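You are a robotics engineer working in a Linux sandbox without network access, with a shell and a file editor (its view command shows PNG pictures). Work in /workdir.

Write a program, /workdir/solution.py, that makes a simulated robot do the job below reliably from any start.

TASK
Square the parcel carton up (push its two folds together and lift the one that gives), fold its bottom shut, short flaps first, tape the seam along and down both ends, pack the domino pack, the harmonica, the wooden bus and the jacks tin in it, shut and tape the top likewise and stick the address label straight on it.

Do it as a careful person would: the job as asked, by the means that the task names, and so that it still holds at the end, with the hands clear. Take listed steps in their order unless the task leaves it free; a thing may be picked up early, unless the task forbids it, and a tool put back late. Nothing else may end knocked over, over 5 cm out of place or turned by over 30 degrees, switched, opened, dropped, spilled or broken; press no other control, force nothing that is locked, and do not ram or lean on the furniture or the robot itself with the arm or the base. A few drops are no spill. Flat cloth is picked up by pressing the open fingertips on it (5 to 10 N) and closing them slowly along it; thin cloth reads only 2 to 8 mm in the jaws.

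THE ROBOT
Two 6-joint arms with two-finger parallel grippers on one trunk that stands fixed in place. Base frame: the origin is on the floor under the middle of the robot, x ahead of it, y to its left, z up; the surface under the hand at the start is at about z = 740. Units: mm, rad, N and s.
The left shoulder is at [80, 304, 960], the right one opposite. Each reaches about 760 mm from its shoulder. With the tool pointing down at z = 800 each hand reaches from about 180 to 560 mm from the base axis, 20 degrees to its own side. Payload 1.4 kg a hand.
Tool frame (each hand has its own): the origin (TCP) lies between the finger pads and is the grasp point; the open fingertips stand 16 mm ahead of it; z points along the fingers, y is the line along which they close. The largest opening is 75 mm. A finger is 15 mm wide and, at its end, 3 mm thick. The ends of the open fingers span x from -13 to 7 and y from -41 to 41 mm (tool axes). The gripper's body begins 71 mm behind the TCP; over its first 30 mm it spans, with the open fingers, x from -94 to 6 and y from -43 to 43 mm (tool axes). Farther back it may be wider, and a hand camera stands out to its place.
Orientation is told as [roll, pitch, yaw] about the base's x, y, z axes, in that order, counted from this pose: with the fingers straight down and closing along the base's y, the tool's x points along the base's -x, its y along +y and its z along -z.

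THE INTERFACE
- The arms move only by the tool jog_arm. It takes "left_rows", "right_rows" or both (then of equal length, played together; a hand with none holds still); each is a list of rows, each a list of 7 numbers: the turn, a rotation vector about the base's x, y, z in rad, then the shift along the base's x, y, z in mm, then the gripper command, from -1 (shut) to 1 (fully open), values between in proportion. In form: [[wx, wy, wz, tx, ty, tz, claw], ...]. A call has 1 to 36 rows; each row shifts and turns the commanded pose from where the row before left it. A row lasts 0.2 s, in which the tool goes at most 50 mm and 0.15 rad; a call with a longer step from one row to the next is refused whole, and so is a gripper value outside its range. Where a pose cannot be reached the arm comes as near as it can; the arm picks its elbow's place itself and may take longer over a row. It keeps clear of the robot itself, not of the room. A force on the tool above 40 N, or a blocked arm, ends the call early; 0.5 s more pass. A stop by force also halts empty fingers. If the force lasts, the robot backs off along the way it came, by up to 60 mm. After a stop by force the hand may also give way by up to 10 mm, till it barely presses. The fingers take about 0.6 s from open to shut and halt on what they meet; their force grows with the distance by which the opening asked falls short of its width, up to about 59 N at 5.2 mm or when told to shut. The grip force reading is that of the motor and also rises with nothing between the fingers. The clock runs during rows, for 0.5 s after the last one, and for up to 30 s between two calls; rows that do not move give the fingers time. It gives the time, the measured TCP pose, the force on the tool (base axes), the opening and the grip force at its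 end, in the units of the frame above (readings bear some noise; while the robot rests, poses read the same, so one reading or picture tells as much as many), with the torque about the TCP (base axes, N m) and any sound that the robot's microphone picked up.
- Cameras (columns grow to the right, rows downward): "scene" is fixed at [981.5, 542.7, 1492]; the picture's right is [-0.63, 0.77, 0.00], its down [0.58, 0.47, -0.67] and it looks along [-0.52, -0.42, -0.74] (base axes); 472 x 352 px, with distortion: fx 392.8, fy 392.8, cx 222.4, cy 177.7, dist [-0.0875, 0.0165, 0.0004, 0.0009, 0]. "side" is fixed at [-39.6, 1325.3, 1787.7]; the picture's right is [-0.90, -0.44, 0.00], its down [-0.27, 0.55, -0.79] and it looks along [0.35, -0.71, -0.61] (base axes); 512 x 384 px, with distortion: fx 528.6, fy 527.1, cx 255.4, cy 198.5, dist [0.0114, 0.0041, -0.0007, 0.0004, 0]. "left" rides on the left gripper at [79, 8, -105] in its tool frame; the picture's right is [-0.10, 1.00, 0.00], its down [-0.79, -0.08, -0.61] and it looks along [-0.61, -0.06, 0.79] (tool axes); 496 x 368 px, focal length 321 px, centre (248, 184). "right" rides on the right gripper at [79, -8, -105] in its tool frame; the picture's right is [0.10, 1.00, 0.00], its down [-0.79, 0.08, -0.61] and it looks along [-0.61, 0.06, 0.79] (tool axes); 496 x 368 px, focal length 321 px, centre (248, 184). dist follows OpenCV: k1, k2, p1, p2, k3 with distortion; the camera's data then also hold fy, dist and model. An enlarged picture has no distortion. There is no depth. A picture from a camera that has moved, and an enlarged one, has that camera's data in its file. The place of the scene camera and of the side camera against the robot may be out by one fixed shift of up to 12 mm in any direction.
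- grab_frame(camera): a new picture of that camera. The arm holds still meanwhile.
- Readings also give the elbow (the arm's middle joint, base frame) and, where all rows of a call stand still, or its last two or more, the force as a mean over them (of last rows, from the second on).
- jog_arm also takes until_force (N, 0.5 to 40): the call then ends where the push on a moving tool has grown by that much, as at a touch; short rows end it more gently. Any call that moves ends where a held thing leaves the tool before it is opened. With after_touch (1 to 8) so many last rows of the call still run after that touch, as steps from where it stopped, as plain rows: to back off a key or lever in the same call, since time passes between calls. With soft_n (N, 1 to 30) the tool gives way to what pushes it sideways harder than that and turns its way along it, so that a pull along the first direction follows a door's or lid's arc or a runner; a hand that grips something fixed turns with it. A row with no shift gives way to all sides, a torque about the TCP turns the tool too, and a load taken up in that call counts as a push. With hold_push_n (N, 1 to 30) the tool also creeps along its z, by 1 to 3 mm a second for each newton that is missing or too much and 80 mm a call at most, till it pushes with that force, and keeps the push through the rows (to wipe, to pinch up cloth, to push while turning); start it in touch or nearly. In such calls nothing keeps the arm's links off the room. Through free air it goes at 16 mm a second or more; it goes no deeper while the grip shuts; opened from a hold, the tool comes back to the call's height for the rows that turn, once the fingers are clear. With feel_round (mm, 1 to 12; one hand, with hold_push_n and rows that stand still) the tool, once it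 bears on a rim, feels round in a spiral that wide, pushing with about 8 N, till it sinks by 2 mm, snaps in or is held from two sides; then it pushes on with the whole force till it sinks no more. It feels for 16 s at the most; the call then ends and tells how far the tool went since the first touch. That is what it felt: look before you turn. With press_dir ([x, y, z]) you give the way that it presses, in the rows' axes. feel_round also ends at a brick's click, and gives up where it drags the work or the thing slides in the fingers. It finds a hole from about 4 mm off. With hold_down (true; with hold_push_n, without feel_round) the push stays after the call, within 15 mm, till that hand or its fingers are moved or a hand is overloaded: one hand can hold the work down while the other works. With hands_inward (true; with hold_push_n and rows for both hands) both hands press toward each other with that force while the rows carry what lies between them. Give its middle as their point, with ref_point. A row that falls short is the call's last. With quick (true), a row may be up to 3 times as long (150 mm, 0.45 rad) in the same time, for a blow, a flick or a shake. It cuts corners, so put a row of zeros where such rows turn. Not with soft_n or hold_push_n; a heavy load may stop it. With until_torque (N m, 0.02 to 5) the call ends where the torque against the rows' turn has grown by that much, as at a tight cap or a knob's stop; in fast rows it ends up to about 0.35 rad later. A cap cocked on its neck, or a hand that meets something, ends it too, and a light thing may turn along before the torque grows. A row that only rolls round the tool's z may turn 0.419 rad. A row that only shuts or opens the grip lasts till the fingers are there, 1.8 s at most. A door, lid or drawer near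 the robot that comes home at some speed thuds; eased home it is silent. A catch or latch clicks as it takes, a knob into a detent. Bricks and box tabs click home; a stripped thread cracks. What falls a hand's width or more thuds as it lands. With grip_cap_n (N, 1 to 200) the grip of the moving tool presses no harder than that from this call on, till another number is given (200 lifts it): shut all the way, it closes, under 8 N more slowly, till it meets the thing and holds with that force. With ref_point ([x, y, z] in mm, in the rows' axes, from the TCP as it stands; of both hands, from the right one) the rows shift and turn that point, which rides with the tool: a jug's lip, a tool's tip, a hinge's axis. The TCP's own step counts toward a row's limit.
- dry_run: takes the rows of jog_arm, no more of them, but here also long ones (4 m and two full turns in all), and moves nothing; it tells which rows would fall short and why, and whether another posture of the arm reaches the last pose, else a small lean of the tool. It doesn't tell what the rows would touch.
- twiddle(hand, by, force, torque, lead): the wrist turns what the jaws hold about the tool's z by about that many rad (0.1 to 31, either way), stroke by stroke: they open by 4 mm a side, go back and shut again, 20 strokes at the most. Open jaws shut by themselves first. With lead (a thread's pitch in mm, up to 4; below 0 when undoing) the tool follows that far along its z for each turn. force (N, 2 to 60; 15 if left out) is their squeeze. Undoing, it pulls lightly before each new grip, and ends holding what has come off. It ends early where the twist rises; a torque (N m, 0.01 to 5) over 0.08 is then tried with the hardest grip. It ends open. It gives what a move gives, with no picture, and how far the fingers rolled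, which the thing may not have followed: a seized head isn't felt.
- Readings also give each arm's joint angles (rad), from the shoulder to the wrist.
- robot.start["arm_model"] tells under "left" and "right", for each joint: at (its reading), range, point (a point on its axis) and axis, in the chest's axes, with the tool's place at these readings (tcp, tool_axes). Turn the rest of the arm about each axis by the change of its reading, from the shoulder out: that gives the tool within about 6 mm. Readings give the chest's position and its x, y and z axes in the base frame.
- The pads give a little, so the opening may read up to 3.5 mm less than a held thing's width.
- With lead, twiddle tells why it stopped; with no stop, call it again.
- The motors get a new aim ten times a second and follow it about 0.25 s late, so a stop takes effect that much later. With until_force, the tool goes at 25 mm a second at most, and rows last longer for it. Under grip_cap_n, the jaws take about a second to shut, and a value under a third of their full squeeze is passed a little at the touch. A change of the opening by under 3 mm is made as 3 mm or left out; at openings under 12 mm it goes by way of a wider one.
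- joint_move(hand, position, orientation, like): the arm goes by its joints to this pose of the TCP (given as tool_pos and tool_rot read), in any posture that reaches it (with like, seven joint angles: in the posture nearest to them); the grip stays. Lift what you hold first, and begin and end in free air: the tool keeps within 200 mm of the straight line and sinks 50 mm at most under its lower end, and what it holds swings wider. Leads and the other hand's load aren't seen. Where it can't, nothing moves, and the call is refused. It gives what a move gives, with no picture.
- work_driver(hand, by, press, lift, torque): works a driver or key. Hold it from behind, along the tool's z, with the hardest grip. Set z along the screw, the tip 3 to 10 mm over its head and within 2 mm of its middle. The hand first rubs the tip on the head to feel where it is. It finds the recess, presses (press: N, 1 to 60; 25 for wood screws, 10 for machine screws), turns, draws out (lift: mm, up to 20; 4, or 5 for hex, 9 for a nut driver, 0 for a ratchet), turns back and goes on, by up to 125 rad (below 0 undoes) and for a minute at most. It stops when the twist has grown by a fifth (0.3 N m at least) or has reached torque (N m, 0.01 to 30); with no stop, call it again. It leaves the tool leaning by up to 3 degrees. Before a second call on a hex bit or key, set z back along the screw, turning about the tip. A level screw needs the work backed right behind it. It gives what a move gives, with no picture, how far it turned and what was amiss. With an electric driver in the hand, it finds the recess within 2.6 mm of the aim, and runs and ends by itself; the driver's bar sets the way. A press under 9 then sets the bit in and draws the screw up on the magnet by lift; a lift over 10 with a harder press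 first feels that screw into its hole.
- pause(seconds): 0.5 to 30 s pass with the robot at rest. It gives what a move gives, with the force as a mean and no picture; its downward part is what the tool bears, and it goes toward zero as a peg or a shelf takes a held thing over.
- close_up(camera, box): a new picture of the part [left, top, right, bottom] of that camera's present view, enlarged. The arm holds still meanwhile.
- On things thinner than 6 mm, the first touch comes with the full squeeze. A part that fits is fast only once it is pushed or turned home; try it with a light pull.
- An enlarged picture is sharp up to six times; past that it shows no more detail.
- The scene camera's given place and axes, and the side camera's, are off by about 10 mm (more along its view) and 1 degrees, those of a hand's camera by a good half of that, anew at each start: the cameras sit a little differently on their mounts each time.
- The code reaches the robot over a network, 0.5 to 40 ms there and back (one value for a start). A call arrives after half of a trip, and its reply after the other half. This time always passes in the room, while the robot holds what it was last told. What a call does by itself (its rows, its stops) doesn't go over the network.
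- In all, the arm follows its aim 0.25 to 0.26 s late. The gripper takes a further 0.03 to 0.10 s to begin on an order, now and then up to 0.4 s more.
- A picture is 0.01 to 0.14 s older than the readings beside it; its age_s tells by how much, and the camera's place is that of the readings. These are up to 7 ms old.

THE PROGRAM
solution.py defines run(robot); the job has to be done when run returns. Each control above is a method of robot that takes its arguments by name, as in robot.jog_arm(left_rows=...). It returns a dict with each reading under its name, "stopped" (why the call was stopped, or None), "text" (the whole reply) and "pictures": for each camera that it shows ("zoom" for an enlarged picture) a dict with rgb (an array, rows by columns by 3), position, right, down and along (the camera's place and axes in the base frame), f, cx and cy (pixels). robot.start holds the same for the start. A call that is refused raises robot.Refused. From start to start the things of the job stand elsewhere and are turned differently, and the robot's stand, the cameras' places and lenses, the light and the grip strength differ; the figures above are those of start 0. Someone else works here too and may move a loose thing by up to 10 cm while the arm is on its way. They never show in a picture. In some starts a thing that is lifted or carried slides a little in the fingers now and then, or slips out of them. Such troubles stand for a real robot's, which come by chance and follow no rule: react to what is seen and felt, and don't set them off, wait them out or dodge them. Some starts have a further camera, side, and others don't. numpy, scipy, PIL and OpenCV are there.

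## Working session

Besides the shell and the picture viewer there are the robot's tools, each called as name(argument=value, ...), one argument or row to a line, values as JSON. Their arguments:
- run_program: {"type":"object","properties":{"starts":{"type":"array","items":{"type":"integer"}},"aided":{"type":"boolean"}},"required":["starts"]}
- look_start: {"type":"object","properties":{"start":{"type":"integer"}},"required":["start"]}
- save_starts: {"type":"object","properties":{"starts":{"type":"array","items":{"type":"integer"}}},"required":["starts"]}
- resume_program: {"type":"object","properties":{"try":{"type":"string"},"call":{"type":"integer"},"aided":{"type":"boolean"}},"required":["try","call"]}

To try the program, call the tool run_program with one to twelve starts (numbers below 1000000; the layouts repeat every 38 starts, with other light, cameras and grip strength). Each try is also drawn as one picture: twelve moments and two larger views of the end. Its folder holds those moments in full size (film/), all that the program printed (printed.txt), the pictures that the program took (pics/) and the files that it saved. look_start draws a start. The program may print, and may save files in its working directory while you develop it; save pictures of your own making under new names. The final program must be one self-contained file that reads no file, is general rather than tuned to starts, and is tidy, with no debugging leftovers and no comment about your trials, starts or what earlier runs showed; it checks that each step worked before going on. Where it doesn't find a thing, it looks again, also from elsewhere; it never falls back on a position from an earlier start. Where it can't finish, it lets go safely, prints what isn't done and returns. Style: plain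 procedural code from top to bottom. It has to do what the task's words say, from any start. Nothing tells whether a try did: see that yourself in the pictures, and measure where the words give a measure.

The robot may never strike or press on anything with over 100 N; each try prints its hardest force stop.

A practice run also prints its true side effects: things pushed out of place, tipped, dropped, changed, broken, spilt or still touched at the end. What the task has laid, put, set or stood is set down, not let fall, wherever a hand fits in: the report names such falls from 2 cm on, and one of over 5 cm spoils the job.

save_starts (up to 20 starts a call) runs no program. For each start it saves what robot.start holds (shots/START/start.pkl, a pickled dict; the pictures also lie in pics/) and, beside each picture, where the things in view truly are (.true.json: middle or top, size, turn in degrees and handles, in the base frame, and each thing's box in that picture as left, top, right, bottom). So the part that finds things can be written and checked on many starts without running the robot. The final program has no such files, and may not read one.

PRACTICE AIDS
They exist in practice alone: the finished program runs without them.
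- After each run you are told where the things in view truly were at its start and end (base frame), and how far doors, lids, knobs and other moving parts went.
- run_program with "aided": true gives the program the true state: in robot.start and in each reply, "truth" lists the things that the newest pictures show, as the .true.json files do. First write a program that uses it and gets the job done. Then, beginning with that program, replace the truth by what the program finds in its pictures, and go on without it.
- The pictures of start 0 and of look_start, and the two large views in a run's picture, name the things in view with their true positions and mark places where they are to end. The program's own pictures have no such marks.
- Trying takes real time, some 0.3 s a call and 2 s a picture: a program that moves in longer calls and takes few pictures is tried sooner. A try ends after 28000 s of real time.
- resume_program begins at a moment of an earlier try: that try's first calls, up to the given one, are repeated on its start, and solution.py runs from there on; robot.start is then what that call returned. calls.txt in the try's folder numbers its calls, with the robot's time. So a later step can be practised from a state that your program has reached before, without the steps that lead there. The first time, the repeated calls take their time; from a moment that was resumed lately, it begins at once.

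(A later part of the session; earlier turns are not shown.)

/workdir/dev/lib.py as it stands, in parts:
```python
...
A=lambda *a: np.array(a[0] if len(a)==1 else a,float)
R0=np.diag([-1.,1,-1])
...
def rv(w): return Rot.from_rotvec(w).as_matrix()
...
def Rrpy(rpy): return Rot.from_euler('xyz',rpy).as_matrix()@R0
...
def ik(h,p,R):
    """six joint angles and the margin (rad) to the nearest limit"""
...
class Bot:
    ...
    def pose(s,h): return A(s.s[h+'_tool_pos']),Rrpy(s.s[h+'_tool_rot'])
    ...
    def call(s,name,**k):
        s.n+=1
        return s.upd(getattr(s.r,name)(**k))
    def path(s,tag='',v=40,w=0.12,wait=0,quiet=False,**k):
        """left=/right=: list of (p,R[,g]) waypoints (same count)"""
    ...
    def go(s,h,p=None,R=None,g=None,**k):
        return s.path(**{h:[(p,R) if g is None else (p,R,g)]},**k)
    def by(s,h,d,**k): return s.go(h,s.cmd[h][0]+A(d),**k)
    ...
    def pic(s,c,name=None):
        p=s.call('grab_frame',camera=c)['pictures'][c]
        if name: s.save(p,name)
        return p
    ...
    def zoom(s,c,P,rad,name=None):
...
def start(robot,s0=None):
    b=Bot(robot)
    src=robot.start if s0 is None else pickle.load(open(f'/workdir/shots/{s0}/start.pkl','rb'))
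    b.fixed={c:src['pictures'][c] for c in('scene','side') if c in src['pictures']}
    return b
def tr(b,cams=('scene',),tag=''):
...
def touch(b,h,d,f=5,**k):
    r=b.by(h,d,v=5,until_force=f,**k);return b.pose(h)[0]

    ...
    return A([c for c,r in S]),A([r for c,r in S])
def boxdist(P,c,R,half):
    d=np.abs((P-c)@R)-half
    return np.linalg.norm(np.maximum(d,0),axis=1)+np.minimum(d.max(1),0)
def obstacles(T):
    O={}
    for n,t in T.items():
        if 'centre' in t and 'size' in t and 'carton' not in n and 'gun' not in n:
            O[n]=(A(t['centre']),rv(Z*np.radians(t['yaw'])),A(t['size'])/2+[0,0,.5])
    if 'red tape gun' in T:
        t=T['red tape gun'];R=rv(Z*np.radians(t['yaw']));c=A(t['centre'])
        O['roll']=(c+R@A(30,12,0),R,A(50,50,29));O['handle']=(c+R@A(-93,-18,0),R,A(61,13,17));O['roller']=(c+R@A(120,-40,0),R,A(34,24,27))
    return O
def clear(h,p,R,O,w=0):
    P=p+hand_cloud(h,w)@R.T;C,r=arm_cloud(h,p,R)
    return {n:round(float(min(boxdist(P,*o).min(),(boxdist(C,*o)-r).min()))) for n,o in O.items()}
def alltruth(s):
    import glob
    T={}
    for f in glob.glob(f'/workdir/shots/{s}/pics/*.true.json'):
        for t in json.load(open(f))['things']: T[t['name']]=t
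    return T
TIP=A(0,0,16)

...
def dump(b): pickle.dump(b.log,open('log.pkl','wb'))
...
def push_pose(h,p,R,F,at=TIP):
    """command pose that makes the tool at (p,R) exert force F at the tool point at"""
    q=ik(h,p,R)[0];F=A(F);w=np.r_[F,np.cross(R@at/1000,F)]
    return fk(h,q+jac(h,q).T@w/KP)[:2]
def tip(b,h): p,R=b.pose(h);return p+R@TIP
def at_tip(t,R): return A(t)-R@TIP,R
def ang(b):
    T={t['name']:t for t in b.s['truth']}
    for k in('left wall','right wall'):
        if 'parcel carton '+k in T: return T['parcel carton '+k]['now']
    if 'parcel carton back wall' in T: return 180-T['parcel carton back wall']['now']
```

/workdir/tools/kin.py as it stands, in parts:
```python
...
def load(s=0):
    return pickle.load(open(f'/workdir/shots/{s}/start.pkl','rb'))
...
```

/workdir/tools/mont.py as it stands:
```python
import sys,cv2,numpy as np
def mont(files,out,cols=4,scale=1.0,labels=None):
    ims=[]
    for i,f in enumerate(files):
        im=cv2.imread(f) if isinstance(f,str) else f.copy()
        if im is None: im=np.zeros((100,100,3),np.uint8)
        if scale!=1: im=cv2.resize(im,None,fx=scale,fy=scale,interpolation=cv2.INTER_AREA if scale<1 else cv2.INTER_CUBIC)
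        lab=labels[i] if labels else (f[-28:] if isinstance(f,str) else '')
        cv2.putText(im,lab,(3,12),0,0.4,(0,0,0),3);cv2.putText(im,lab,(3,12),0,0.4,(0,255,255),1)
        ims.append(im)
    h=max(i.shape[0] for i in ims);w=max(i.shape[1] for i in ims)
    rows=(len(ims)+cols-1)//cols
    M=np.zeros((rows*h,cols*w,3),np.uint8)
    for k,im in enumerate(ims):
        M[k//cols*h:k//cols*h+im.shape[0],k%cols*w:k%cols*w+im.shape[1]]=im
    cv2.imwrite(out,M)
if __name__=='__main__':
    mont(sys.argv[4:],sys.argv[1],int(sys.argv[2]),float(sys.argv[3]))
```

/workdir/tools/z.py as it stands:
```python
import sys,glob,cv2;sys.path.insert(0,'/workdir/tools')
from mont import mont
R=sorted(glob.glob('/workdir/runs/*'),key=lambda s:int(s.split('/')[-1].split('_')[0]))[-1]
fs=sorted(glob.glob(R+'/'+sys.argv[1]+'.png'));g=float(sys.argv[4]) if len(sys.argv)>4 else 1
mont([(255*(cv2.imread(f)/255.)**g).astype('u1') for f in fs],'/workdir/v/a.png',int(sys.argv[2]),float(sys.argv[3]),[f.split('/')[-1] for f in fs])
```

View /workdir/v/a.png

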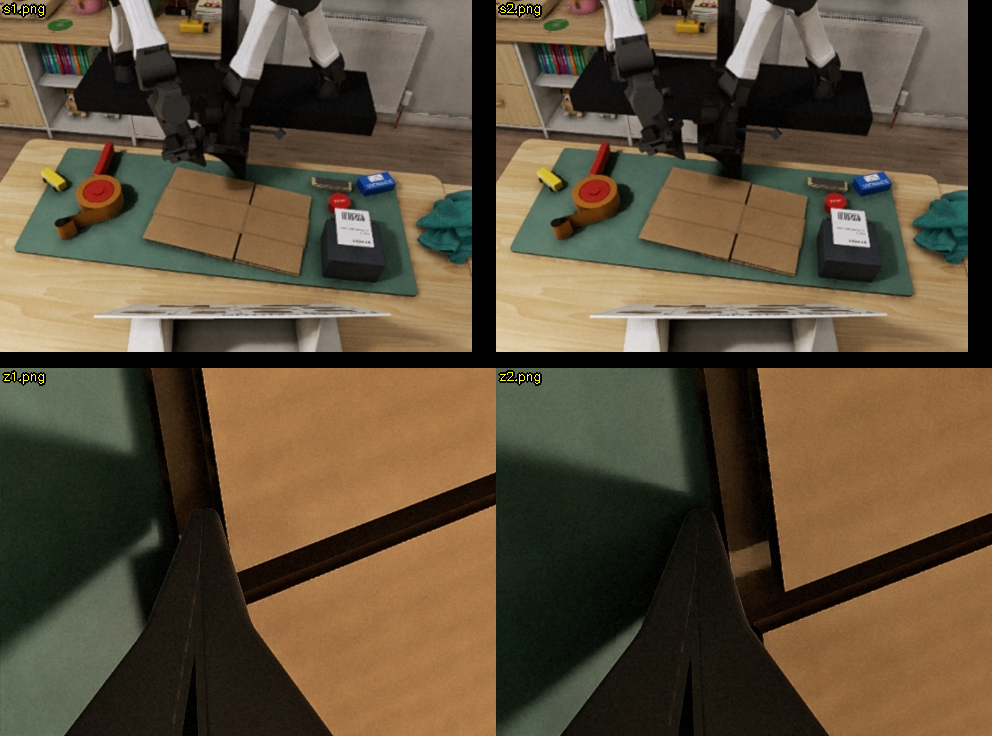

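```bash
cd /workdir; cat > solution.py <<'E'
import sys;sys.path.insert(0,'/workdir/dev')
from lib import *
def run(robot):
    b=start(robot)
    c=A(b.truth['parcel carton']['centre']);x=c[0];yA=c[1]+110;yB=c[1]-110;yC=yB-150;xe=x-45.5-76
    RL=rv(Y*-0.4)@rv(Z*-np.pi/2)@R0
    RR=rv(X*0.45)@Rrpy([0,-0.2,0])
    tl=A(xe-12,yA-115,749);t2=A(x-30,yC-10,749)
    b.path(left=[at_tip(tl+130*Z,RL)+(-1,),at_tip(tl+20*Z,RL)],right=[at_tip(t2+150*Z,RR)+(-1,),at_tip(t2+20*Z,RR)],quiet=True)
    pl=touch(b,'left',[0,0,-40],quiet=True);pr=touch(b,'right',[0,0,-40],quiet=True)
    print('tips',tip(b,'left'),tip(b,'right'))
    b.path(left=[(pl+[0,0,7],RL),(pl+[22,0,7],RL)],right=[(pr+[0,0,2],RR),(None,None)],v=8,quiet=True);tr(b,())
    p0,Rm=b.pose('left')
    b.by('left',[0,0,-6],v=3);pl=b.pose('left')[0]
    b.go('left',*push_pose('left',pl,RL,[2,0,-12]))
    b.zoom('left',tip(b,'left'),25,'z2');tr(b)
    c=A(b.truth['parcel carton']['centre']);yB=c[1]-110
    p=touch(b,'right',[0,25,0],3);tr(b,())
    t0=tip(b,'right');r0=yB-t0[1];print('r0',r0)
    for th in(10,20,30,45,60,75,90):
        a=np.radians(th);r=r0-10*max(0,1-th/45)
        b.go('right',*at_tip(t0+[0,r0-r*np.cos(a),r*np.sin(a)],RR),v=10,quiet=True)
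        print(th,'ang',ang(b),'F',A(b.s['right_force']),b.s['stopped'])
    tr(b,())
    b.pic('scene','s1')
    b.by('right',[0,-40,20],v=10,wait=4,quiet=True);print(ang(b))
    b.call('pause',seconds=3);tr(b,())
    b.pic('scene','s2')
    dump(b)
E
```

```text
(no output)
```

run_program(
  starts=[30],
  aided=true,
)

```text
start 30: the program ran to its end; ended at 27 s after 20 calls; force stops 0; side effects: parcel front bottom is still touched; picture: runs/015_start30/film.png
truly, at the start (base frame, mm): parcel carton middle [455.0, 105.0, 751.0], turned -90.0 degrees; domino pack middle [321.0, 433.0, 763.0], turned -67.0 degrees; parcel carton inside top [415.0, 105.0, 827.0], turned -90.0 degrees; harmonica middle [335.0, 315.0, 759.0], turned -93.0 degrees; wooden bus middle [419.0, -409.0, 764.0], turned 57.0 degrees; jacks tin middle [406.0, 328.0, 763.0], turned -79.0 degrees; address label middle [523.0, 340.0, 824.0], turned -90.0 degrees; parcel carton back bottom flap middle [371.0, -45.0, 760.0], turned to 0.0 degrees (shut 90.0, open 0.0); parcel carton right bottom flap middle [375.0, -80.0, 753.0], turned to -0.0 degrees (shut 90.0, open 0.0); parcel carton front bottom flap middle [371.0, 105.0, 751.0], turned to 0.0 degrees (shut 90.0, open 0.0); parcel carton back wall middle [455.0, -45.0, 760.0], turned to 178.0 degrees (shut 90.0, open 0.0); parcel carton left bottom flap middle [375.0, 140.0, 757.0], turned to 0.0 degrees (shut 90.0, open 0.0); parcel carton right wall middle [455.0, -80.0, 753.0], turned to 2.0 degrees (shut 90.0, open 0.0); packing board middle [455.0, 30.0, 744.0], turned -90.0 degrees; parcel carton left wall middle [455.0, 140.0, 757.0], turned to 2.0 degrees (shut 90.0, open 0.0); parcel carton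 back top flap middle [539.0, -45.0, 760.0], turned to 0.0 degrees (shut 90.0, open 0.0)
truly, at the end (base frame, mm): parcel carton middle [466.0, 107.0, 751.0], turned -93.0 degrees; domino pack middle [321.0, 433.0, 763.0], turned -68.0 degrees; parcel carton inside top [426.0, 109.0, 827.0], turned -93.0 degrees; harmonica middle [335.0, 315.0, 759.0], turned -93.0 degrees; wooden bus middle [419.0, -409.0, 764.0], turned 57.0 degrees; jacks tin middle [406.0, 328.0, 763.0], turned -79.0 degrees; address label middle [523.0, 340.0, 824.0], turned -90.0 degrees; parcel carton front bottom flap middle [382.0, 112.0, 751.0], turned to -0.0 degrees (shut 90.0, open 0.0); parcel carton left bottom flap middle [388.0, 147.0, 757.0], turned to 0.4 degrees (shut 90.0, open 0.0); parcel carton left wall middle [468.0, 142.0, 757.0], turned to 2.0 degrees (shut 90.0, open 0.0); packing board middle [455.0, 30.0, 744.0], turned -90.0 degrees; parcel carton back bottom flap middle [374.0, -38.0, 760.0], turned to 0.0 degrees (shut 90.0, open 0.0); parcel carton right bottom flap middle [376.0, -73.0, 753.0], turned to -0.0 degrees (shut 90.0, open 0.0); parcel carton back wall middle [458.0, -42.0, 760.0], turned to 178.0 degrees (shut 90.0, open 0.0); parcel carton right wall middle [456.0, -78.0, 753.0], turned to 2.0 degrees (shut 90.0, open 0.0); parcel carton front top flap middle [550.0, 103.0, 751.0], turned to 0.0 degrees (shut 90.0, open 0.0)
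truly, parts that move: parcel carton back bottom flap turns from 90 (shut) to 0 (open) degrees: 0 at the start, 0 to 0 on the way, 0 at the end; parcel carton right bottom flap turns from 90 (shut) to 0 (open) degrees: -0 at the start, -0 to -0 on the way, -0 at the end; parcel carton front bottom flap turns from 90 (shut) to 0 (open) degrees: 0 at the start, 0 to 0 on the way, -0 at the end; parcel carton back wall turns from 90 (shut) to 0 (open) degrees: 178 at the start, 178 to 178 on the way, 178 at the end; parcel carton left bottom flap turns from 90 (shut) to 0 (open) degrees: 0 at the start, 0 to 0.4 on the way, 0.4 at the end; parcel carton right wall turns from 90 (shut) to 0 (open) degrees: 2 at the start, 2 to 2 on the way, 2 at the end; parcel carton left wall turns from 90 (shut) to 0 (open) degrees: 2 at the start, 2 to 2 on the way, 2 at the end; parcel carton back top flap turns from 90 (shut) to 0 (open) degrees: 0 at the start, 0 to 0 on the way, 0 at the end
tips [321.1 101.4 747.9] [ 424.8 -164.5  748.8]
  TRUTH  C[465.0, 105.0, 751.0] yaw-93.0 tilt0; Kbf=0; Ktf=0; Kw=178; fbf=0; lbf=0; lw=2; rbf=-0; rtf=-0; rw=2
[5] t=10.0      l [336.2 102.3 765.4] err [-0.6  0.9  1.8] [ 0.  -0.2  0.3] F [-0.7  0.4  3.8] w 0.0 40.1
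[6] t=10.7      l [335.  102.1 763.5] err [10.7  0.2  9. ] [ 0.9 -3.5  0.4] F [-3.  -0.3 14.9] w 0.0 40.1
  TRUTH  C[465.0, 105.0, 751.0] yaw-93.0 tilt0; Kbf=0; Kw=178; fbf=-0; lbf=0; lw=2; rbf=-0; rw=2
[9] t=12.1  STOP    r [ 421.4 -162.8  764.8] err [ -0.2 -16.5  -0.1] [-0.8  0.3 -0.1] F [-1.9  0.4  0.4] w 0.0 39.9
  TRUTH  C[466.0, 105.0, 751.0] yaw-93.0 tilt0; Kbf=0; Kw=178; fbf=-0; lbf=0; lw=2; rbf=-0; rw=2
r0 151.1874348048694
10 ang 2.0 F [ 1.9 -0.9 -1.3] None
20 ang 2.0 F [-0.9 -0.5 -0.8] None
30 ang 2.0 F [ 0.1  0.1 -1.4] None
45 ang 2.0 F [ 1.2  0.  -1.5] None
60 ang 2.0 F [ 0.1  0.  -1.7] None
75 ang 2.0 F [0.1 0.  0.5] None
90 ang 2.0 F [-2.7 -0.9  0.4] None
  TRUTH  C[466.0, 107.0, 751.0] yaw-93.0 tilt0; Kbf=0; Ktf=0; Kw=178; fbf=-0; lbf=0; lw=2; rbf=-0; rtf=-0; rw=2
2.0
  TRUTH  C[466.0, 107.0, 751.0] yaw-93.0 tilt0; Kbf=0; Ktf=0; Kw=178; fbf=-0; ftf=0; lbf=0; lw=2; rbf=-0; rtf=-0; rw=2
```

```bash
cd /workdir; cat runs/015_start30/calls.txt | cut -c1-100 | head -12; cat > solution.py <<'E'
import sys;sys.path.insert(0,'/workdir/dev')
from lib import *
def run(robot):
    b=start(robot,30)
    RR=rv(X*0.65)@Rrpy([0,-0.2,0])
    b.g['right']=-1
    t=tip(b,'right');b.go('right',*at_tip(t+[0,-3,0],RR),quiet=True)
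    b.go('right',*at_tip(t+[0,10,0],RR),v=5)
    t0=tip(b,'right');r0=151
    for th in(0,5,10,20,30,45,60,75,90):
        a=np.radians(th);r=r0
        F=A(0,np.cos(a),-np.sin(a))*5*max(0,1-th/60)+A(0,np.sin(a),np.cos(a))*2*(th>0)
        b.go('right',*push_pose('right',*at_tip(t0+[0,r0-r*np.cos(a),r*np.sin(a)],RR),F),v=10,quiet=True)
        print(th,'ang',ang(b),'F',A(b.s['right_force']),tip(b,'right'),b.s['stopped'])
        if th in(0,10): b.zoom('right',tip(b,'right'),30,f'z{th}')
    tr(b,())
    b.pic('scene','s1')
    b.by('right',[0,-40,20],v=10,wait=4,quiet=True);print(ang(b))
    b.call('pause',seconds=3);tr(b,())
    b.pic('scene','s2')
    dump(b)
E
```

```text
1 4.1 s jog_arm
2 6.0 s jog_arm
3 7.7 s jog_arm
4 9.1 s jog_arm
5 10.0 s jog_arm
6 10.7 s jog_arm
7 10.7 s close_up
8 10.7 s grab_frame
9 12.1 s jog_arm
10 13.2 s jog_arm
11 14.3 s jog_arm
12 15.4 s jog_arm
```

resume_program(
  try="015_start30",
  call=8,
  aided=true,
)

```text
start 30: the program ran to its end; ended at 29 s after 17 calls; force stops 0; side effects: parcel front bottom is still touched; picture: runs/016_start30/film.png
truly, at the start (base frame, mm): parcel carton middle [455.0, 105.0, 751.0], turned -90.0 degrees; domino pack middle [321.0, 433.0, 763.0], turned -67.0 degrees; parcel carton inside top [415.0, 105.0, 827.0], turned -90.0 degrees; harmonica middle [335.0, 315.0, 759.0], turned -93.0 degrees; wooden bus middle [419.0, -409.0, 764.0], turned 57.0 degrees; jacks tin middle [406.0, 328.0, 763.0], turned -79.0 degrees; address label middle [523.0, 340.0, 824.0], turned -90.0 degrees; parcel carton back bottom flap middle [371.0, -45.0, 760.0], turned to 0.0 degrees (shut 90.0, open 0.0); parcel carton right bottom flap middle [375.0, -80.0, 753.0], turned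 to -0.0 degrees (shut 90.0, open 0.0); parcel carton front bottom flap middle [371.0, 105.0, 751.0], turned to 0.0 degrees (shut 90.0, open 0.0); parcel carton back wall middle [455.0, -45.0, 760.0], turned to 178.0 degrees (shut 90.0, open 0.0); parcel carton left bottom flap middle [375.0, 140.0, 757.0], turned to 0.0 degrees (shut 90.0, open 0.0); parcel carton right wall middle [455.0, -80.0, 753.0], turned to 2.0 degrees (shut 90.0, open 0.0); packing board middle [455.0, 30.0, 744.0], turned -90.0 degrees; parcel carton left wall middle [455.0, 140.0, 757.0], turned to 2.0 degrees (shut 90.0, open 0.0); parcel carton back top flap middle [539.0, -45.0, 760.0], turned to 0.0 degrees (shut 90.0, open 0.0)
truly, at the end (base frame, mm): parcel carton middle [466.0, 105.0, 751.0], turned -93.0 degrees; domino pack middle [321.0, 433.0, 763.0], turned -68.0 degrees; parcel carton inside top [426.0, 108.0, 827.0], turned -93.0 degrees; harmonica middle [335.0, 315.0, 759.0], turned -93.0 degrees; wooden bus middle [419.0, -409.0, 764.0], turned 57.0 degrees; jacks tin middle [406.0, 328.0, 763.0], turned -79.0 degrees; address label middle [523.0, 340.0, 824.0], turned -90.0 degrees; parcel carton front bottom flap middle [382.0, 110.0, 751.0], turned to -0.0 degrees (shut 90.0, open 0.0); parcel carton left bottom flap middle [388.0, 145.0, 757.0], turned to 0.1 degrees (shut 90.0, open 0.0); parcel carton left wall middle [468.0, 140.0, 757.0], turned to 2.0 degrees (shut 90.0, open 0.0); packing board middle [455.0, 30.0, 744.0], turned -90.0 degrees; parcel carton back bottom flap middle [373.0, -40.0, 760.0], turned to 0.1 degrees (shut 90.0, open 0.0); parcel carton right bottom flap middle [375.0, -75.0, 753.0], turned to -0.0 degrees (shut 90.0, open 0.0);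 parcel carton back wall middle [457.0, -44.0, 760.0], turned to 178.0 degrees (shut 90.0, open 0.0); parcel carton right wall middle [455.0, -80.0, 753.0], turned to 2.0 degrees (shut 90.0, open 0.0); parcel carton front top flap middle [549.0, 100.0, 751.0], turned to 0.0 degrees (shut 90.0, open 0.0)
truly, parts that move: parcel carton back bottom flap turns from 90 (shut) to 0 (open) degrees: 0 at the start, 0 to 0.1 on the way, 0.1 at the end; parcel carton right bottom flap turns from 90 (shut) to 0 (open) degrees: -0 at the start, -0 to -0 on the way, -0 at the end; parcel carton front bottom flap turns from 90 (shut) to 0 (open) degrees: 0 at the start, 0 to 0 on the way, -0 at the end; parcel carton back wall turns from 90 (shut) to 0 (open) degrees: 178 at the start, 167.7 to 178 on the way, 178 at the end; parcel carton left bottom flap turns from 90 (shut) to 0 (open) degrees: 0 at the start, 0 to 0.1 on the way, 0.1 at the end; parcel carton right wall turns from 90 (shut) to 0 (open) degrees: 2 at the start, 2 to 12.3 on the way, 2 at the end; parcel carton left wall turns from 90 (shut) to 0 (open) degrees: 2 at the start, 2 to 12.3 on the way, 2 at the end; parcel carton back top flap turns from 90 (shut) to 0 (open) degrees: 0 at the start, 0 to 0.1 on the way, 0.1 at the end
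[2] t=12.7      r [ 424.2 -164.4  766.8] err [2.5 0.4 3.9] [ 0.2 -0.7  0.6] F [-0.1 -0.7  2.1] w 0.0 39.6
0 ang 2.6 F [ 0.9 -3.7 -1.7] [ 427.6 -152.2  757. ] None
5 ang 7.7 F [ 1.7 -2.9 -2.7] [ 428.1 -151.   770.7] None
10 ang 12.3 F [ 2.2 -2.4 -2.2] [ 428.2 -149.1  782.6] None
20 ang 2.0 F [ 1.1  0.2 -1.9] [ 427.6 -139.6  811. ] None
30 ang 2.0 F [ 0.3  0.4 -0.8] [ 426.8 -128.8  834.7] None
45 ang 2.0 F [ 0.3 -0.7 -0.9] [ 428.  -105.4  865.7] None
60 ang 2.0 F [ 2.1  0.2 -0.3] [427.9 -74.5 889.2] None
75 ang 2.0 F [-3.2 -1.1  0. ] [428.6 -38.8 906.8] None
90 ang 2.0 F [-2.1 -0.7 -0.1] [426.9  -1.1 910.1] None
  TRUTH  C[466.0, 105.0, 751.0] yaw-93.0 tilt0; Kbf=0; Ktf=0; Kw=178; fbf=-0; ftf=0; lbf=0; lw=2; rbf=-0; rtf=-0; rw=2
2.0
  TRUTH  C[466.0, 105.0, 751.0] yaw-93.0 tilt0; Kbf=0; Ktf=0; Kw=178; fbf=-0; ftf=0; lbf=0; lw=2; rbf=-0; rtf=-0; rw=2
```

```bash
cd /workdir; python3 tools/z.py 'z*0' 2 1
```

```text
(no output)
```

View /workdir/v/a.png

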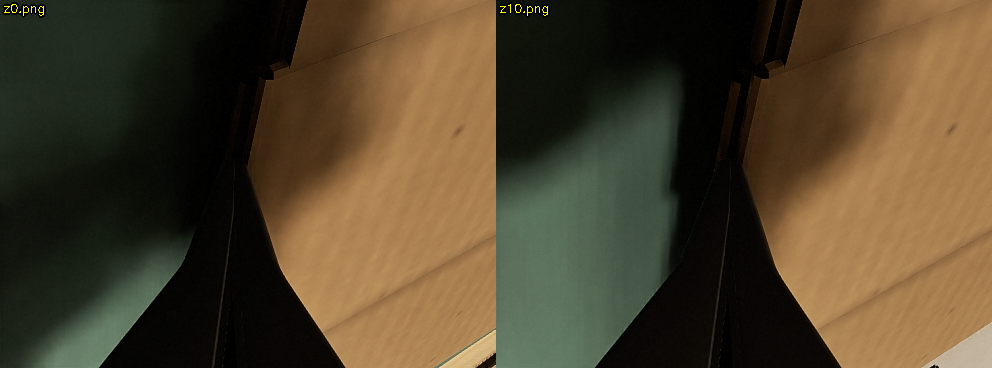

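```bash
cd /workdir
cat > solution.py <<'E'
import sys;sys.path.insert(0,'/workdir/dev')
from lib import *
def run(robot):
    b=start(robot)
    c=A(b.truth['parcel carton']['centre']);x=c[0];yA=c[1]+110;yB=c[1]-110;yC=yB-150;xe=x-45.5-76
    RL=rv(Y*-0.4)@rv(Z*-np.pi/2)@R0
    RR=rv(X*0.75)@Rrpy([0,-0.2,0]);FT=A(0,-37.5,16)
    af=lambda t,R:(A(t)-R@FT,R)
    ft=lambda:b.pose('right')[0]+b.pose('right')[1]@FT
    tl=A(xe-12,yA-115,749);t2=A(x-25,yC-10,749)
    b.path(left=[at_tip(tl+130*Z,RL)+(-1,),at_tip(tl+20*Z,RL)],right=[af(t2+150*Z,RR)+(1,),af(t2+20*Z,RR)],quiet=True)
    pl=touch(b,'left',[0,0,-40],quiet=True);pr=touch(b,'right',[0,0,-40],quiet=True)
    print('tips',tip(b,'left'),ft())
    b.path(left=[(pl+[0,0,7],RL),(pl+[22,0,7],RL)],v=8,quiet=True)
    b.by('left',[0,0,-6],v=3,quiet=True);pl=b.pose('left')[0]
    b.go('left',*push_pose('left',pl,RL,[2,0,-12]),quiet=True)
    b.by('right',[0,22,0],v=5)
    t0=ft();r0=150;b.zoom('right',t0,30,f'z0')
    for th in(10,20,30,45,60,75,90,100):
        a=np.radians(th);r=r0
        F=A(0,np.cos(a),-np.sin(a))*3*max(0,1-th/60)+A(0,np.sin(a),np.cos(a))*1.5
        b.go('right',*push_pose('right',*af(t0+[0,r0-r*np.cos(a),r*np.sin(a)],RR),F,FT),v=10,quiet=True)
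        print(th,'ang',ang(b),'F',A(b.s['right_force']),ft(),b.s['stopped'])
        if th in(30,): b.zoom('right',ft(),30,f'z{th}')
    b.pic('scene','s1')
    b.by('right',[0,-80,0],v=10,wait=2,quiet=True);print(ang(b))
    b.call('pause',seconds=5);tr(b,())
    b.pic('scene','s2')
    dump(b)
E
```

```text
(no output)
```

run_program(
  starts=[30],
  aided=true,
)

```text
start 30: the program ran to its end; ended at 30 s after 21 calls; force stops 0; side effects: parcel front bottom is still touched; picture: runs/017_start30/film.png
truly, at the start (base frame, mm): parcel carton middle [455.0, 105.0, 751.0], turned -90.0 degrees; domino pack middle [321.0, 433.0, 763.0], turned -67.0 degrees; parcel carton inside top [415.0, 105.0, 827.0], turned -90.0 degrees; harmonica middle [335.0, 315.0, 759.0], turned -93.0 degrees; wooden bus middle [419.0, -409.0, 764.0], turned 57.0 degrees; jacks tin middle [406.0, 328.0, 763.0], turned -79.0 degrees; address label middle [523.0, 340.0, 824.0], turned -90.0 degrees; parcel carton back bottom flap middle [371.0, -45.0, 760.0], turned to 0.0 degrees (shut 90.0, open 0.0); parcel carton right bottom flap middle [375.0, -80.0, 753.0], turned to -0.0 degrees (shut 90.0, open 0.0); parcel carton front bottom flap middle [371.0, 105.0, 751.0], turned to 0.0 degrees (shut 90.0, open 0.0); parcel carton back wall middle [455.0, -45.0, 760.0], turned to 178.0 degrees (shut 90.0, open 0.0); parcel carton left bottom flap middle [375.0, 140.0, 757.0], turned to 0.0 degrees (shut 90.0, open 0.0); parcel carton right wall middle [455.0, -80.0, 753.0], turned to 2.0 degrees (shut 90.0, open 0.0); packing board middle [455.0, 30.0, 744.0], turned -90.0 degrees; parcel carton left wall middle [455.0, 140.0, 757.0], turned to 2.0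 degrees (shut 90.0, open 0.0); parcel carton back top flap middle [539.0, -45.0, 760.0], turned to 0.0 degrees (shut 90.0, open 0.0)
truly, at the end (base frame, mm): parcel carton middle [465.0, 105.0, 751.0], turned -93.0 degrees; domino pack middle [321.0, 433.0, 763.0], turned -68.0 degrees; parcel carton inside top [426.0, 107.0, 827.0], turned -93.0 degrees; harmonica middle [335.0, 315.0, 759.0], turned -93.0 degrees; wooden bus middle [419.0, -409.0, 764.0], turned 57.0 degrees; jacks tin middle [406.0, 328.0, 763.0], turned -79.0 degrees; address label middle [523.0, 340.0, 824.0], turned -90.0 degrees; parcel carton front bottom flap middle [381.0, 110.0, 751.0], turned to -0.0 degrees (shut 90.0, open 0.0); parcel carton left bottom flap middle [387.0, 145.0, 757.0], turned to 0.0 degrees (shut 90.0, open 0.0); parcel carton left wall middle [467.0, 140.0, 757.0], turned to 2.0 degrees (shut 90.0, open 0.0); packing board middle [455.0, 30.0, 744.0], turned -90.0 degrees; parcel carton back bottom flap middle [373.0, -40.0, 760.0], turned to 0.0 degrees (shut 90.0, open 0.0); parcel carton right bottom flap middle [375.0, -75.0, 753.0], turned to -0.0 degrees (shut 90.0, open 0.0); parcel carton back wall middle [457.0, -45.0, 760.0], turned to 178.0 degrees (shut 90.0, open 0.0); parcel carton front top flap middle [549.0, 100.0, 751.0], turned to 0.0 degrees (shut 90.0, open 0.0); parcel carton left top flap middle [547.0, 135.0, 757.0], turned to 0.0 degrees (shut 90.0, open 0.0)
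truly, parts that move: parcel carton back bottom flap turns from 90 (shut) to 0 (open) degrees: 0 at the start, 0 to 0 on the way, 0 at the end; parcel carton right bottom flap turns from 90 (shut) to 0 (open) degrees: -0 at the start, -0 to -0 on the way, -0 at the end; parcel carton front bottom flap turns from 90 (shut) to 0 (open) degrees: 0 at the start, 0 to 0 on the way, -0 at the end; parcel carton back wall turns from 90 (shut) to 0 (open) degrees: 178 at the start, 178 to 178 on the way, 178 at the end; parcel carton left bottom flap turns from 90 (shut) to 0 (open) degrees: 0 at the start, 0 to 0 on the way, 0 at the end; parcel carton right wall turns from 90 (shut) to 0 (open) degrees: 2 at the start, 2 to 2 on the way, 2 at the end; parcel carton left wall turns from 90 (shut) to 0 (open) degrees: 2 at the start, 2 to 2 on the way, 2 at the end; parcel carton back top flap turns from 90 (shut) to 0 (open) degrees: 0 at the start, 0 to 0 on the way, 0 at the end
tips [320.8 101.1 747.9] [ 428.6 -154.6  766.6]
[7] t=11.9      r [ 424.  -121.2  803.1] err [-0.9 -3.1 -1.4] [-1.2  0.4 -0.1] F [-2.1 -0.5  1.2] w 75.1 0.1
10 ang 2.0 F [ 2.5 -0.8 -0.7] [ 427.8 -128.   795.9] None
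20 ang 2.0 F [ 0.1  0.4 -0.7] [ 426.9 -123.1  819.2] None
30 ang 2.0 F [ 0.5 -0.6 -0.9] [ 427.  -113.3  841.5] None
45 ang 2.0 F [-1.  -1.  -0.4] [427.6 -90.8 872.9] None
60 ang 2.0 F [ 0.  -0.5  0.2] [427.5 -59.9 896.5] None
75 ang 2.0 F [-2.1 -1.2  0.5] [427.7 -23.3 913. ] None
90 ang 2.0 F [-1.9 -1.5 -0.1] [425.5  14.  916.8] None
100 ang 2.0 F [-2.9 -1.2 -0.8] [426.9  40.5 914.7] None
2.0
  TRUTH  C[465.0, 105.0, 751.0] yaw-93.0 tilt0; Kbf=0; Ktf=0; Kw=178; fbf=-0; ftf=0; lbf=0; ltf=0; lw=2; rbf=-0; rtf=-0; rw=2
```

```bash
cd /workdir; python3 tools/z.py '[zs]*' 2 1
```

```text
(no output)
```

View /workdir/v/a.png

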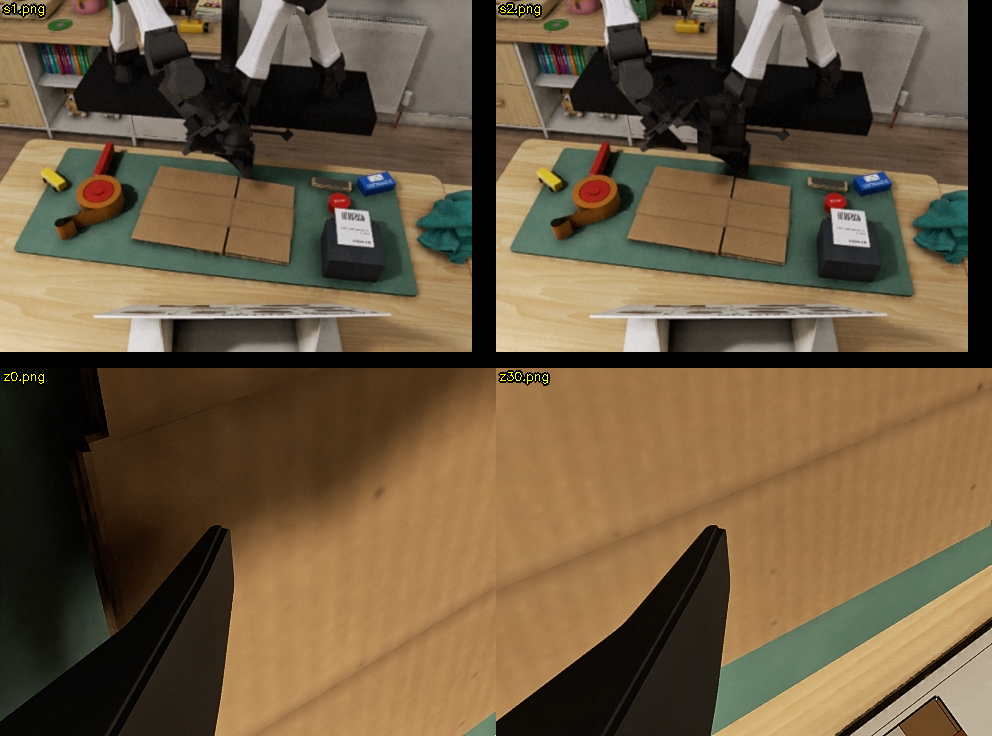

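```bash
cd /workdir; python3 - <<'E'
import re
s=open('dev/lib.py').read()
s=s.replace("""        for t in json.load(open(f))['things']: T[t['name']]=t
    return T""","""        for t in json.load(open(f))['things']: T[t['name']]=t
    if 'red tape gun' not in T: T['red tape gun']=dict(centre=list(A(T['packing board']['centre'])+[-15,-301,34]),yaw=2,size=[307,125,58])
    return T""")
open('dev/lib.py','w').write(s)
import sys;sys.path.insert(0,'dev')
from lib import *
O=obstacles(alltruth(30));FT=A(0,-37.5,16)
for lean,pitch in((.75,-.2),(.75,-.4),(.7,-.55),(.6,-.55),(.6,-.4),(.75,-.7)):
    R=rv(X*lean)@Rrpy([0,pitch,0]);R2=rv(Y*pitch)@rv(X*lean)@R0
    for R in(R,R2):
        p=A(430,-165,750)-R@FT;c=clear('right',p,R,O,75);print(lean,pitch,{k:c[k] for k in('roll','handle','packing board')},round(ik('right',p,R)[1],2),R[:,1].round(2).tolist())
E
```

```text
0.75 -0.2 {'roll': -22, 'handle': 39, 'packing board': -2} 0.83 [0.0, 0.73, 0.68]
0.75 -0.2 {'roll': -19, 'handle': 37, 'packing board': -2} 0.81 [-0.14, 0.73, 0.67]
0.75 -0.4 {'roll': -18, 'handle': 37, 'packing board': -3} 0.82 [0.0, 0.73, 0.68]
0.75 -0.4 {'roll': -18, 'handle': 37, 'packing board': -3} 0.83 [-0.27, 0.73, 0.63]
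0.7 -0.55 {'roll': -15, 'handle': 37, 'packing board': -3} 0.66 [0.0, 0.76, 0.64]
0.7 -0.55 {'roll': -12, 'handle': 34, 'packing board': -4} 0.73 [-0.34, 0.76, 0.55]
0.6 -0.55 {'roll': -9, 'handle': 44, 'packing board': -3} 0.69 [0.0, 0.83, 0.56]
0.6 -0.55 {'roll': -9, 'handle': 44, 'packing board': -4} 0.73 [-0.3, 0.83, 0.48]
0.6 -0.4 {'roll': -12, 'handle': 45, 'packing board': -3} 0.85 [0.0, 0.83, 0.56]
0.6 -0.4 {'roll': -13, 'handle': 44, 'packing board': -3} 0.89 [-0.22, 0.83, 0.52]
0.75 -0.7 {'roll': -17, 'handle': 30, 'packing board': -4} 0.52 [0.0, 0.73, 0.68]
0.75 -0.7 {'roll': -13, 'handle': 23, 'packing board': -4} 0.6 [-0.44, 0.73, 0.52]
```

```bash
cd /workdir; python3 - <<'E'
s=open('dev/lib.py').read()
s=s.replace("""def boxdist(P,c,R,half):
""","""def boxdist(P,c,R,half):
    if len(half)==2:
        d=(P-c)@R;d=np.c_[np.hypot(d[:,0],d[:,1])-half[0],np.abs(d[:,2])-half[1]]
        return np.linalg.norm(np.maximum(d,0),axis=1)+np.minimum(d.max(1),0)
""").replace("R,A(50,50,29))","R,A(50,29))")
open('dev/lib.py','w').write(s)
import sys;sys.path.insert(0,'dev')
from lib import *
O=obstacles(alltruth(30));FT=A(0,-37.5,16)
for lean,pitch in((.75,-.2),(.45,-.3),(.45,-.5),(.45,-.7),(.55,-.5),(.55,-.7),(.35,-.5)):
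    for R in(rv(X*lean)@Rrpy([0,pitch,0]),rv(Y*pitch)@rv(X*lean)@R0):
        o=[]
        for x in(430,418,400):
            p=A(x,-163,750)-R@FT;c=clear('right',p,R,O,75);o.append((c['roll'],c['handle']))
        print(lean,pitch,o,round(ik('right',p,R)[1],2),R[:,1].round(2).tolist())
E
```

```text
0.75 -0.2 [(-21, 40), (-20, 39), (-18, 36)] 0.84 [0.0, 0.73, 0.68]
0.75 -0.2 [(-17, 39), (-16, 39), (-14, 39)] 0.81 [-0.14, 0.73, 0.67]
0.45 -0.3 [(-1, 59), (-1, 58), (3, 58)] 0.88 [0.0, 0.9, 0.43]
0.45 -0.3 [(0, 57), (1, 58), (6, 58)] 0.89 [-0.13, 0.9, 0.42]
0.45 -0.5 [(1, 59), (6, 58), (13, 59)] 0.65 [0.0, 0.9, 0.43]
0.45 -0.5 [(6, 56), (8, 57), (16, 57)] 0.67 [-0.21, 0.9, 0.38]
0.45 -0.7 [(7, 58), (14, 59), (23, 58)] 0.47 [0.0, 0.9, 0.43]
0.45 -0.7 [(11, 56), (17, 56), (26, 57)] 0.47 [-0.28, 0.9, 0.33]
0.55 -0.5 [(-4, 50), (2, 50), (7, 49)] 0.62 [0.0, 0.85, 0.52]
0.55 -0.5 [(0, 49), (2, 50), (9, 50)] 0.65 [-0.25, 0.85, 0.46]
0.55 -0.7 [(2, 49), (7, 49), (15, 49)] 0.44 [0.0, 0.85, 0.52]
0.55 -0.7 [(4, 49), (10, 50), (20, 50)] 0.46 [-0.34, 0.85, 0.4]
0.35 -0.5 [(7, 67), (11, 67), (20, 67)] 0.69 [0.0, 0.94, 0.34]
0.35 -0.5 [(11, 64), (15, 64), (22, 65)] 0.69 [-0.16, 0.94, 0.3]
```

```bash
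cd /workdir; sed -i 's/RR=rv(X\*0.75)@Rrpy(\[0,-0.2,0\])/RR=rv(X*0.45)@Rrpy([0,-0.65,0])/; s/t2=A(x-25,yC-10,749)/t2=A(x-30,yC-10,749)/' solution.py; sed -i "s/b.by('right',\[0,22,0\],v=5)/b.go('right',pr+[0,24,0.5],RR,v=5)/" solution.py
```

```text
(no output)
```

run_program(
  starts=[30],
  aided=true,
)

```text
start 30: the program ran to its end; ended at 30 s after 21 calls; force stops 0; side effects: parcel board is still touched; picture: runs/018_start30/film.png
truly, at the start (base frame, mm): parcel carton middle [455.0, 105.0, 751.0], turned -90.0 degrees; domino pack middle [321.0, 433.0, 763.0], turned -67.0 degrees; parcel carton inside top [415.0, 105.0, 827.0], turned -90.0 degrees; harmonica middle [335.0, 315.0, 759.0], turned -93.0 degrees; wooden bus middle [419.0, -409.0, 764.0], turned 57.0 degrees; jacks tin middle [406.0, 328.0, 763.0], turned -79.0 degrees; address label middle [523.0, 340.0, 824.0], turned -90.0 degrees; parcel carton back bottom flap middle [371.0, -45.0, 760.0], turned to 0.0 degrees (shut 90.0, open 0.0); parcel carton right bottom flap middle [375.0, -80.0, 753.0], turned to -0.0 degrees (shut 90.0, open 0.0); parcel carton front bottom flap middle [371.0, 105.0, 751.0], turned to 0.0 degrees (shut 90.0, open 0.0); parcel carton back wall middle [455.0, -45.0, 760.0], turned to 178.0 degrees (shut 90.0, open 0.0); parcel carton left bottom flap middle [375.0, 140.0, 757.0], turned to 0.0 degrees (shut 90.0, open 0.0); parcel carton right wall middle [455.0, -80.0, 753.0], turned to 2.0 degrees (shut 90.0, open 0.0); packing board middle [455.0, 30.0, 744.0], turned -90.0 degrees; parcel carton left wall middle [455.0, 140.0, 757.0], turned to 2.0 degrees (shut 90.0, open 0.0); parcel carton back top flap middle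 [539.0, -45.0, 760.0], turned to 0.0 degrees (shut 90.0, open 0.0)
truly, at the end (base frame, mm): parcel carton middle [469.0, 121.0, 751.0], turned -95.0 degrees; domino pack middle [321.0, 433.0, 763.0], turned -68.0 degrees; parcel carton inside top [429.0, 124.0, 828.0], turned -95.0 degrees; harmonica middle [335.0, 315.0, 759.0], turned -93.0 degrees; wooden bus middle [419.0, -409.0, 764.0], turned 57.0 degrees; jacks tin middle [406.0, 328.0, 763.0], turned -79.0 degrees; address label middle [523.0, 340.0, 824.0], turned -90.0 degrees; parcel carton front bottom flap middle [385.0, 128.0, 751.0], turned to 0.4 degrees (shut 90.0, open 0.0); parcel carton left bottom flap middle [392.0, 162.0, 758.0], turned to 0.0 degrees (shut 90.0, open 0.0); parcel carton back bottom flap middle [372.0, -22.0, 761.0], turned to 0.7 degrees (shut 90.0, open 0.0); packing board middle [455.0, 30.0, 744.0], turned -90.0 degrees; parcel carton left wall middle [472.0, 156.0, 758.0], turned to 2.7 degrees (shut 90.0, open 0.0); parcel carton right bottom flap middle [373.0, -57.0, 754.0], turned to -0.3 degrees (shut 90.0, open 0.0); parcel carton back wall middle [456.0, -29.0, 762.0], turned to 177.3 degrees (shut 90.0, open 0.0); parcel carton right wall middle [453.0, -64.0, 754.0], turned to 2.7 degrees (shut 90.0, open 0.0); parcel carton right top flap middle [533.0, -71.0, 755.0], turned to 0.5 degrees (shut 90.0, open 0.0)
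truly, parts that move: parcel carton back bottom flap turns from 90 (shut) to 0 (open) degrees: 0 at the start, 0 to 1.2 on the way, 0.7 at the end; parcel carton right bottom flap turns from 90 (shut) to 0 (open) degrees: -0 at the start, -0.3 to -0 on the way, -0.3 at the end; parcel carton front bottom flap turns from 90 (shut) to 0 (open) degrees: 0 at the start, -1.2 to 0.4 on the way, 0.4 at the end; parcel carton back wall turns from 90 (shut) to 0 (open) degrees: 178 at the start, 160.5 to 178 on the way, 177.3 at the end; parcel carton left bottom flap turns from 90 (shut) to 0 (open) degrees: 0 at the start, 0 to 0 on the way, 0 at the end; parcel carton right wall turns from 90 (shut) to 0 (open) degrees: 2 at the start, 2 to 19.5 on the way, 2.7 at the end; parcel carton left wall turns from 90 (shut) to 0 (open) degrees: 2 at the start, 2 to 19.5 on the way, 2.7 at the end; parcel carton back top flap turns from 90 (shut) to 0 (open) degrees: 0 at the start, -0.1 to 0 on the way, -0.1 at the end
tips [321.  100.8 747.9] [ 434.1 -162.5  745.1]
[7] t=12.6      r [ 424.4 -122.5  771. ] err [  0.8 -11.8  -2.5] [-3.3 -0.3 -1.2] F [-3.9 -6.3  6.6] w 75.1 0.1
10 ang 12.8 F [-0.2 -1.9 -2.8] [ 434.3 -147.6  771.7] None
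20 ang 19.5 F [ 0.6 -2.8 -4.6] [ 431.5 -142.7  796. ] None
30 ang 2.7 F [-0.1  0.4 -1.7] [ 433.4 -127.   822. ] None
45 ang 2.7 F [-0.2 -0.6 -0.5] [ 433.9 -101.3  853.4] None
60 ang 2.7 F [-0.6 -0.5 -0.9] [434.2 -70.4 880. ] None
75 ang 2.7 F [-2.6 -1.4 -0.5] [433.5 -34.9 894.8] None
90 ang 2.7 F [-2.9 -2.2  0.4] [432.8 -19.4 895.9] None
100 ang 2.7 F [-1.2 -2.1 -0.2] [433.1 -19.2 896.2] None
2.7
  TRUTH  C[469.0, 121.0, 751.0] yaw-95.0 tilt0; Kbf=1; Ktf=-0; Kw=177; fbf=0; lbf=0; lw=3; rbf=-0; rtf=0; rw=3
```

```bash
cd /workdir; python3 tools/z.py '[zs]*' 4 0.6
```

```text
(no output)
```

View /workdir/v/a.png

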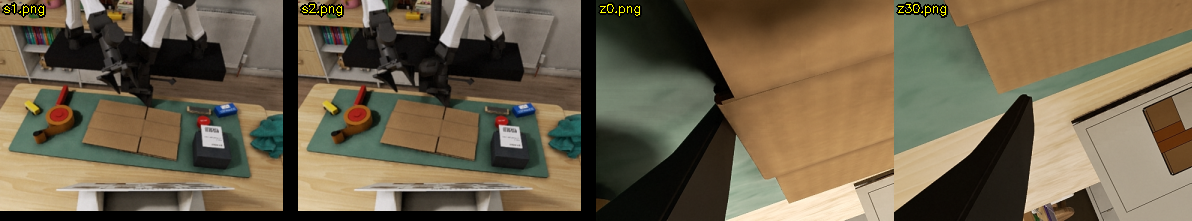

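```bash
cd /workdir; cat > solution.py <<'E'
import sys;sys.path.insert(0,'/workdir/dev')
from lib import *
def run(robot):
    b=start(robot)
    c=A(b.truth['parcel carton']['centre']);x=c[0];yA=c[1]+110;yB=c[1]-110;yC=yB-150;xe=x-45.5-76
    RL=rv(Y*-0.4)@rv(Z*-np.pi/2)@R0
    RR=rv(X*0.7)@Rrpy([0,-0.45,0]);FT=A(0,-37.5,16)
    af=lambda t,R:(A(t)-R@FT,R)
    ft=lambda:b.pose('right')[0]+b.pose('right')[1]@FT
    tl=A(xe-12,yA-125,749);t2=A(xe+35,yC-8,749)
    print(clear('right',*af(t2,RR),obstacles(alltruth(30)),75))
    b.path(left=[at_tip(tl+130*Z,RL)+(-1,),at_tip(tl+20*Z,RL)],right=[af(t2+150*Z,RR)+(1,),af(t2+20*Z,RR)],quiet=True)
    pl=touch(b,'left',[0,0,-40],quiet=True);pr=touch(b,'right',[0,0,-40],quiet=True)
    print('tips',tip(b,'left'),ft())
    b.path(left=[(pl+[0,0,7],RL),(pl+[20,0,7],RL)],v=8,quiet=True)
    b.by('left',[0,0,-6],v=3,quiet=True);pl=b.pose('left')[0]
    b.go('left',*push_pose('left',pl,RL,[3,0,-18]),quiet=True)
    b.go('right',pr+[0,22,1.5],RR,v=5)
    t0=ft();r0=147;b.zoom('right',t0,30,f'z0')
    for th in(10,20,30,40,50,60):
        a=np.radians(th);r=r0
        F=A(0,np.cos(a),-np.sin(a))*1.5+A(0,np.sin(a),np.cos(a))*1
        b.go('right',*push_pose('right',*af(t0+[0,r0-r*np.cos(a),r*np.sin(a)],RR),F,FT),v=10,quiet=True)
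        print(th,'ang',ang(b),'F',A(b.s['right_force']),ft(),b.s['stopped'])
        if th in(30,60): b.zoom('right',ft(),30,f'z{th}');tr(b)
    b.pic('scene','s1')
    b.by('right',[0,-70,-30],v=10,wait=2,quiet=True);print(ang(b))
    b.call('pause',seconds=5);tr(b,())
    b.pic('scene','s2')
    dump(b)
E
cat > /tmp/sq.sh <<'E'
E
```

```text
(no output)
```

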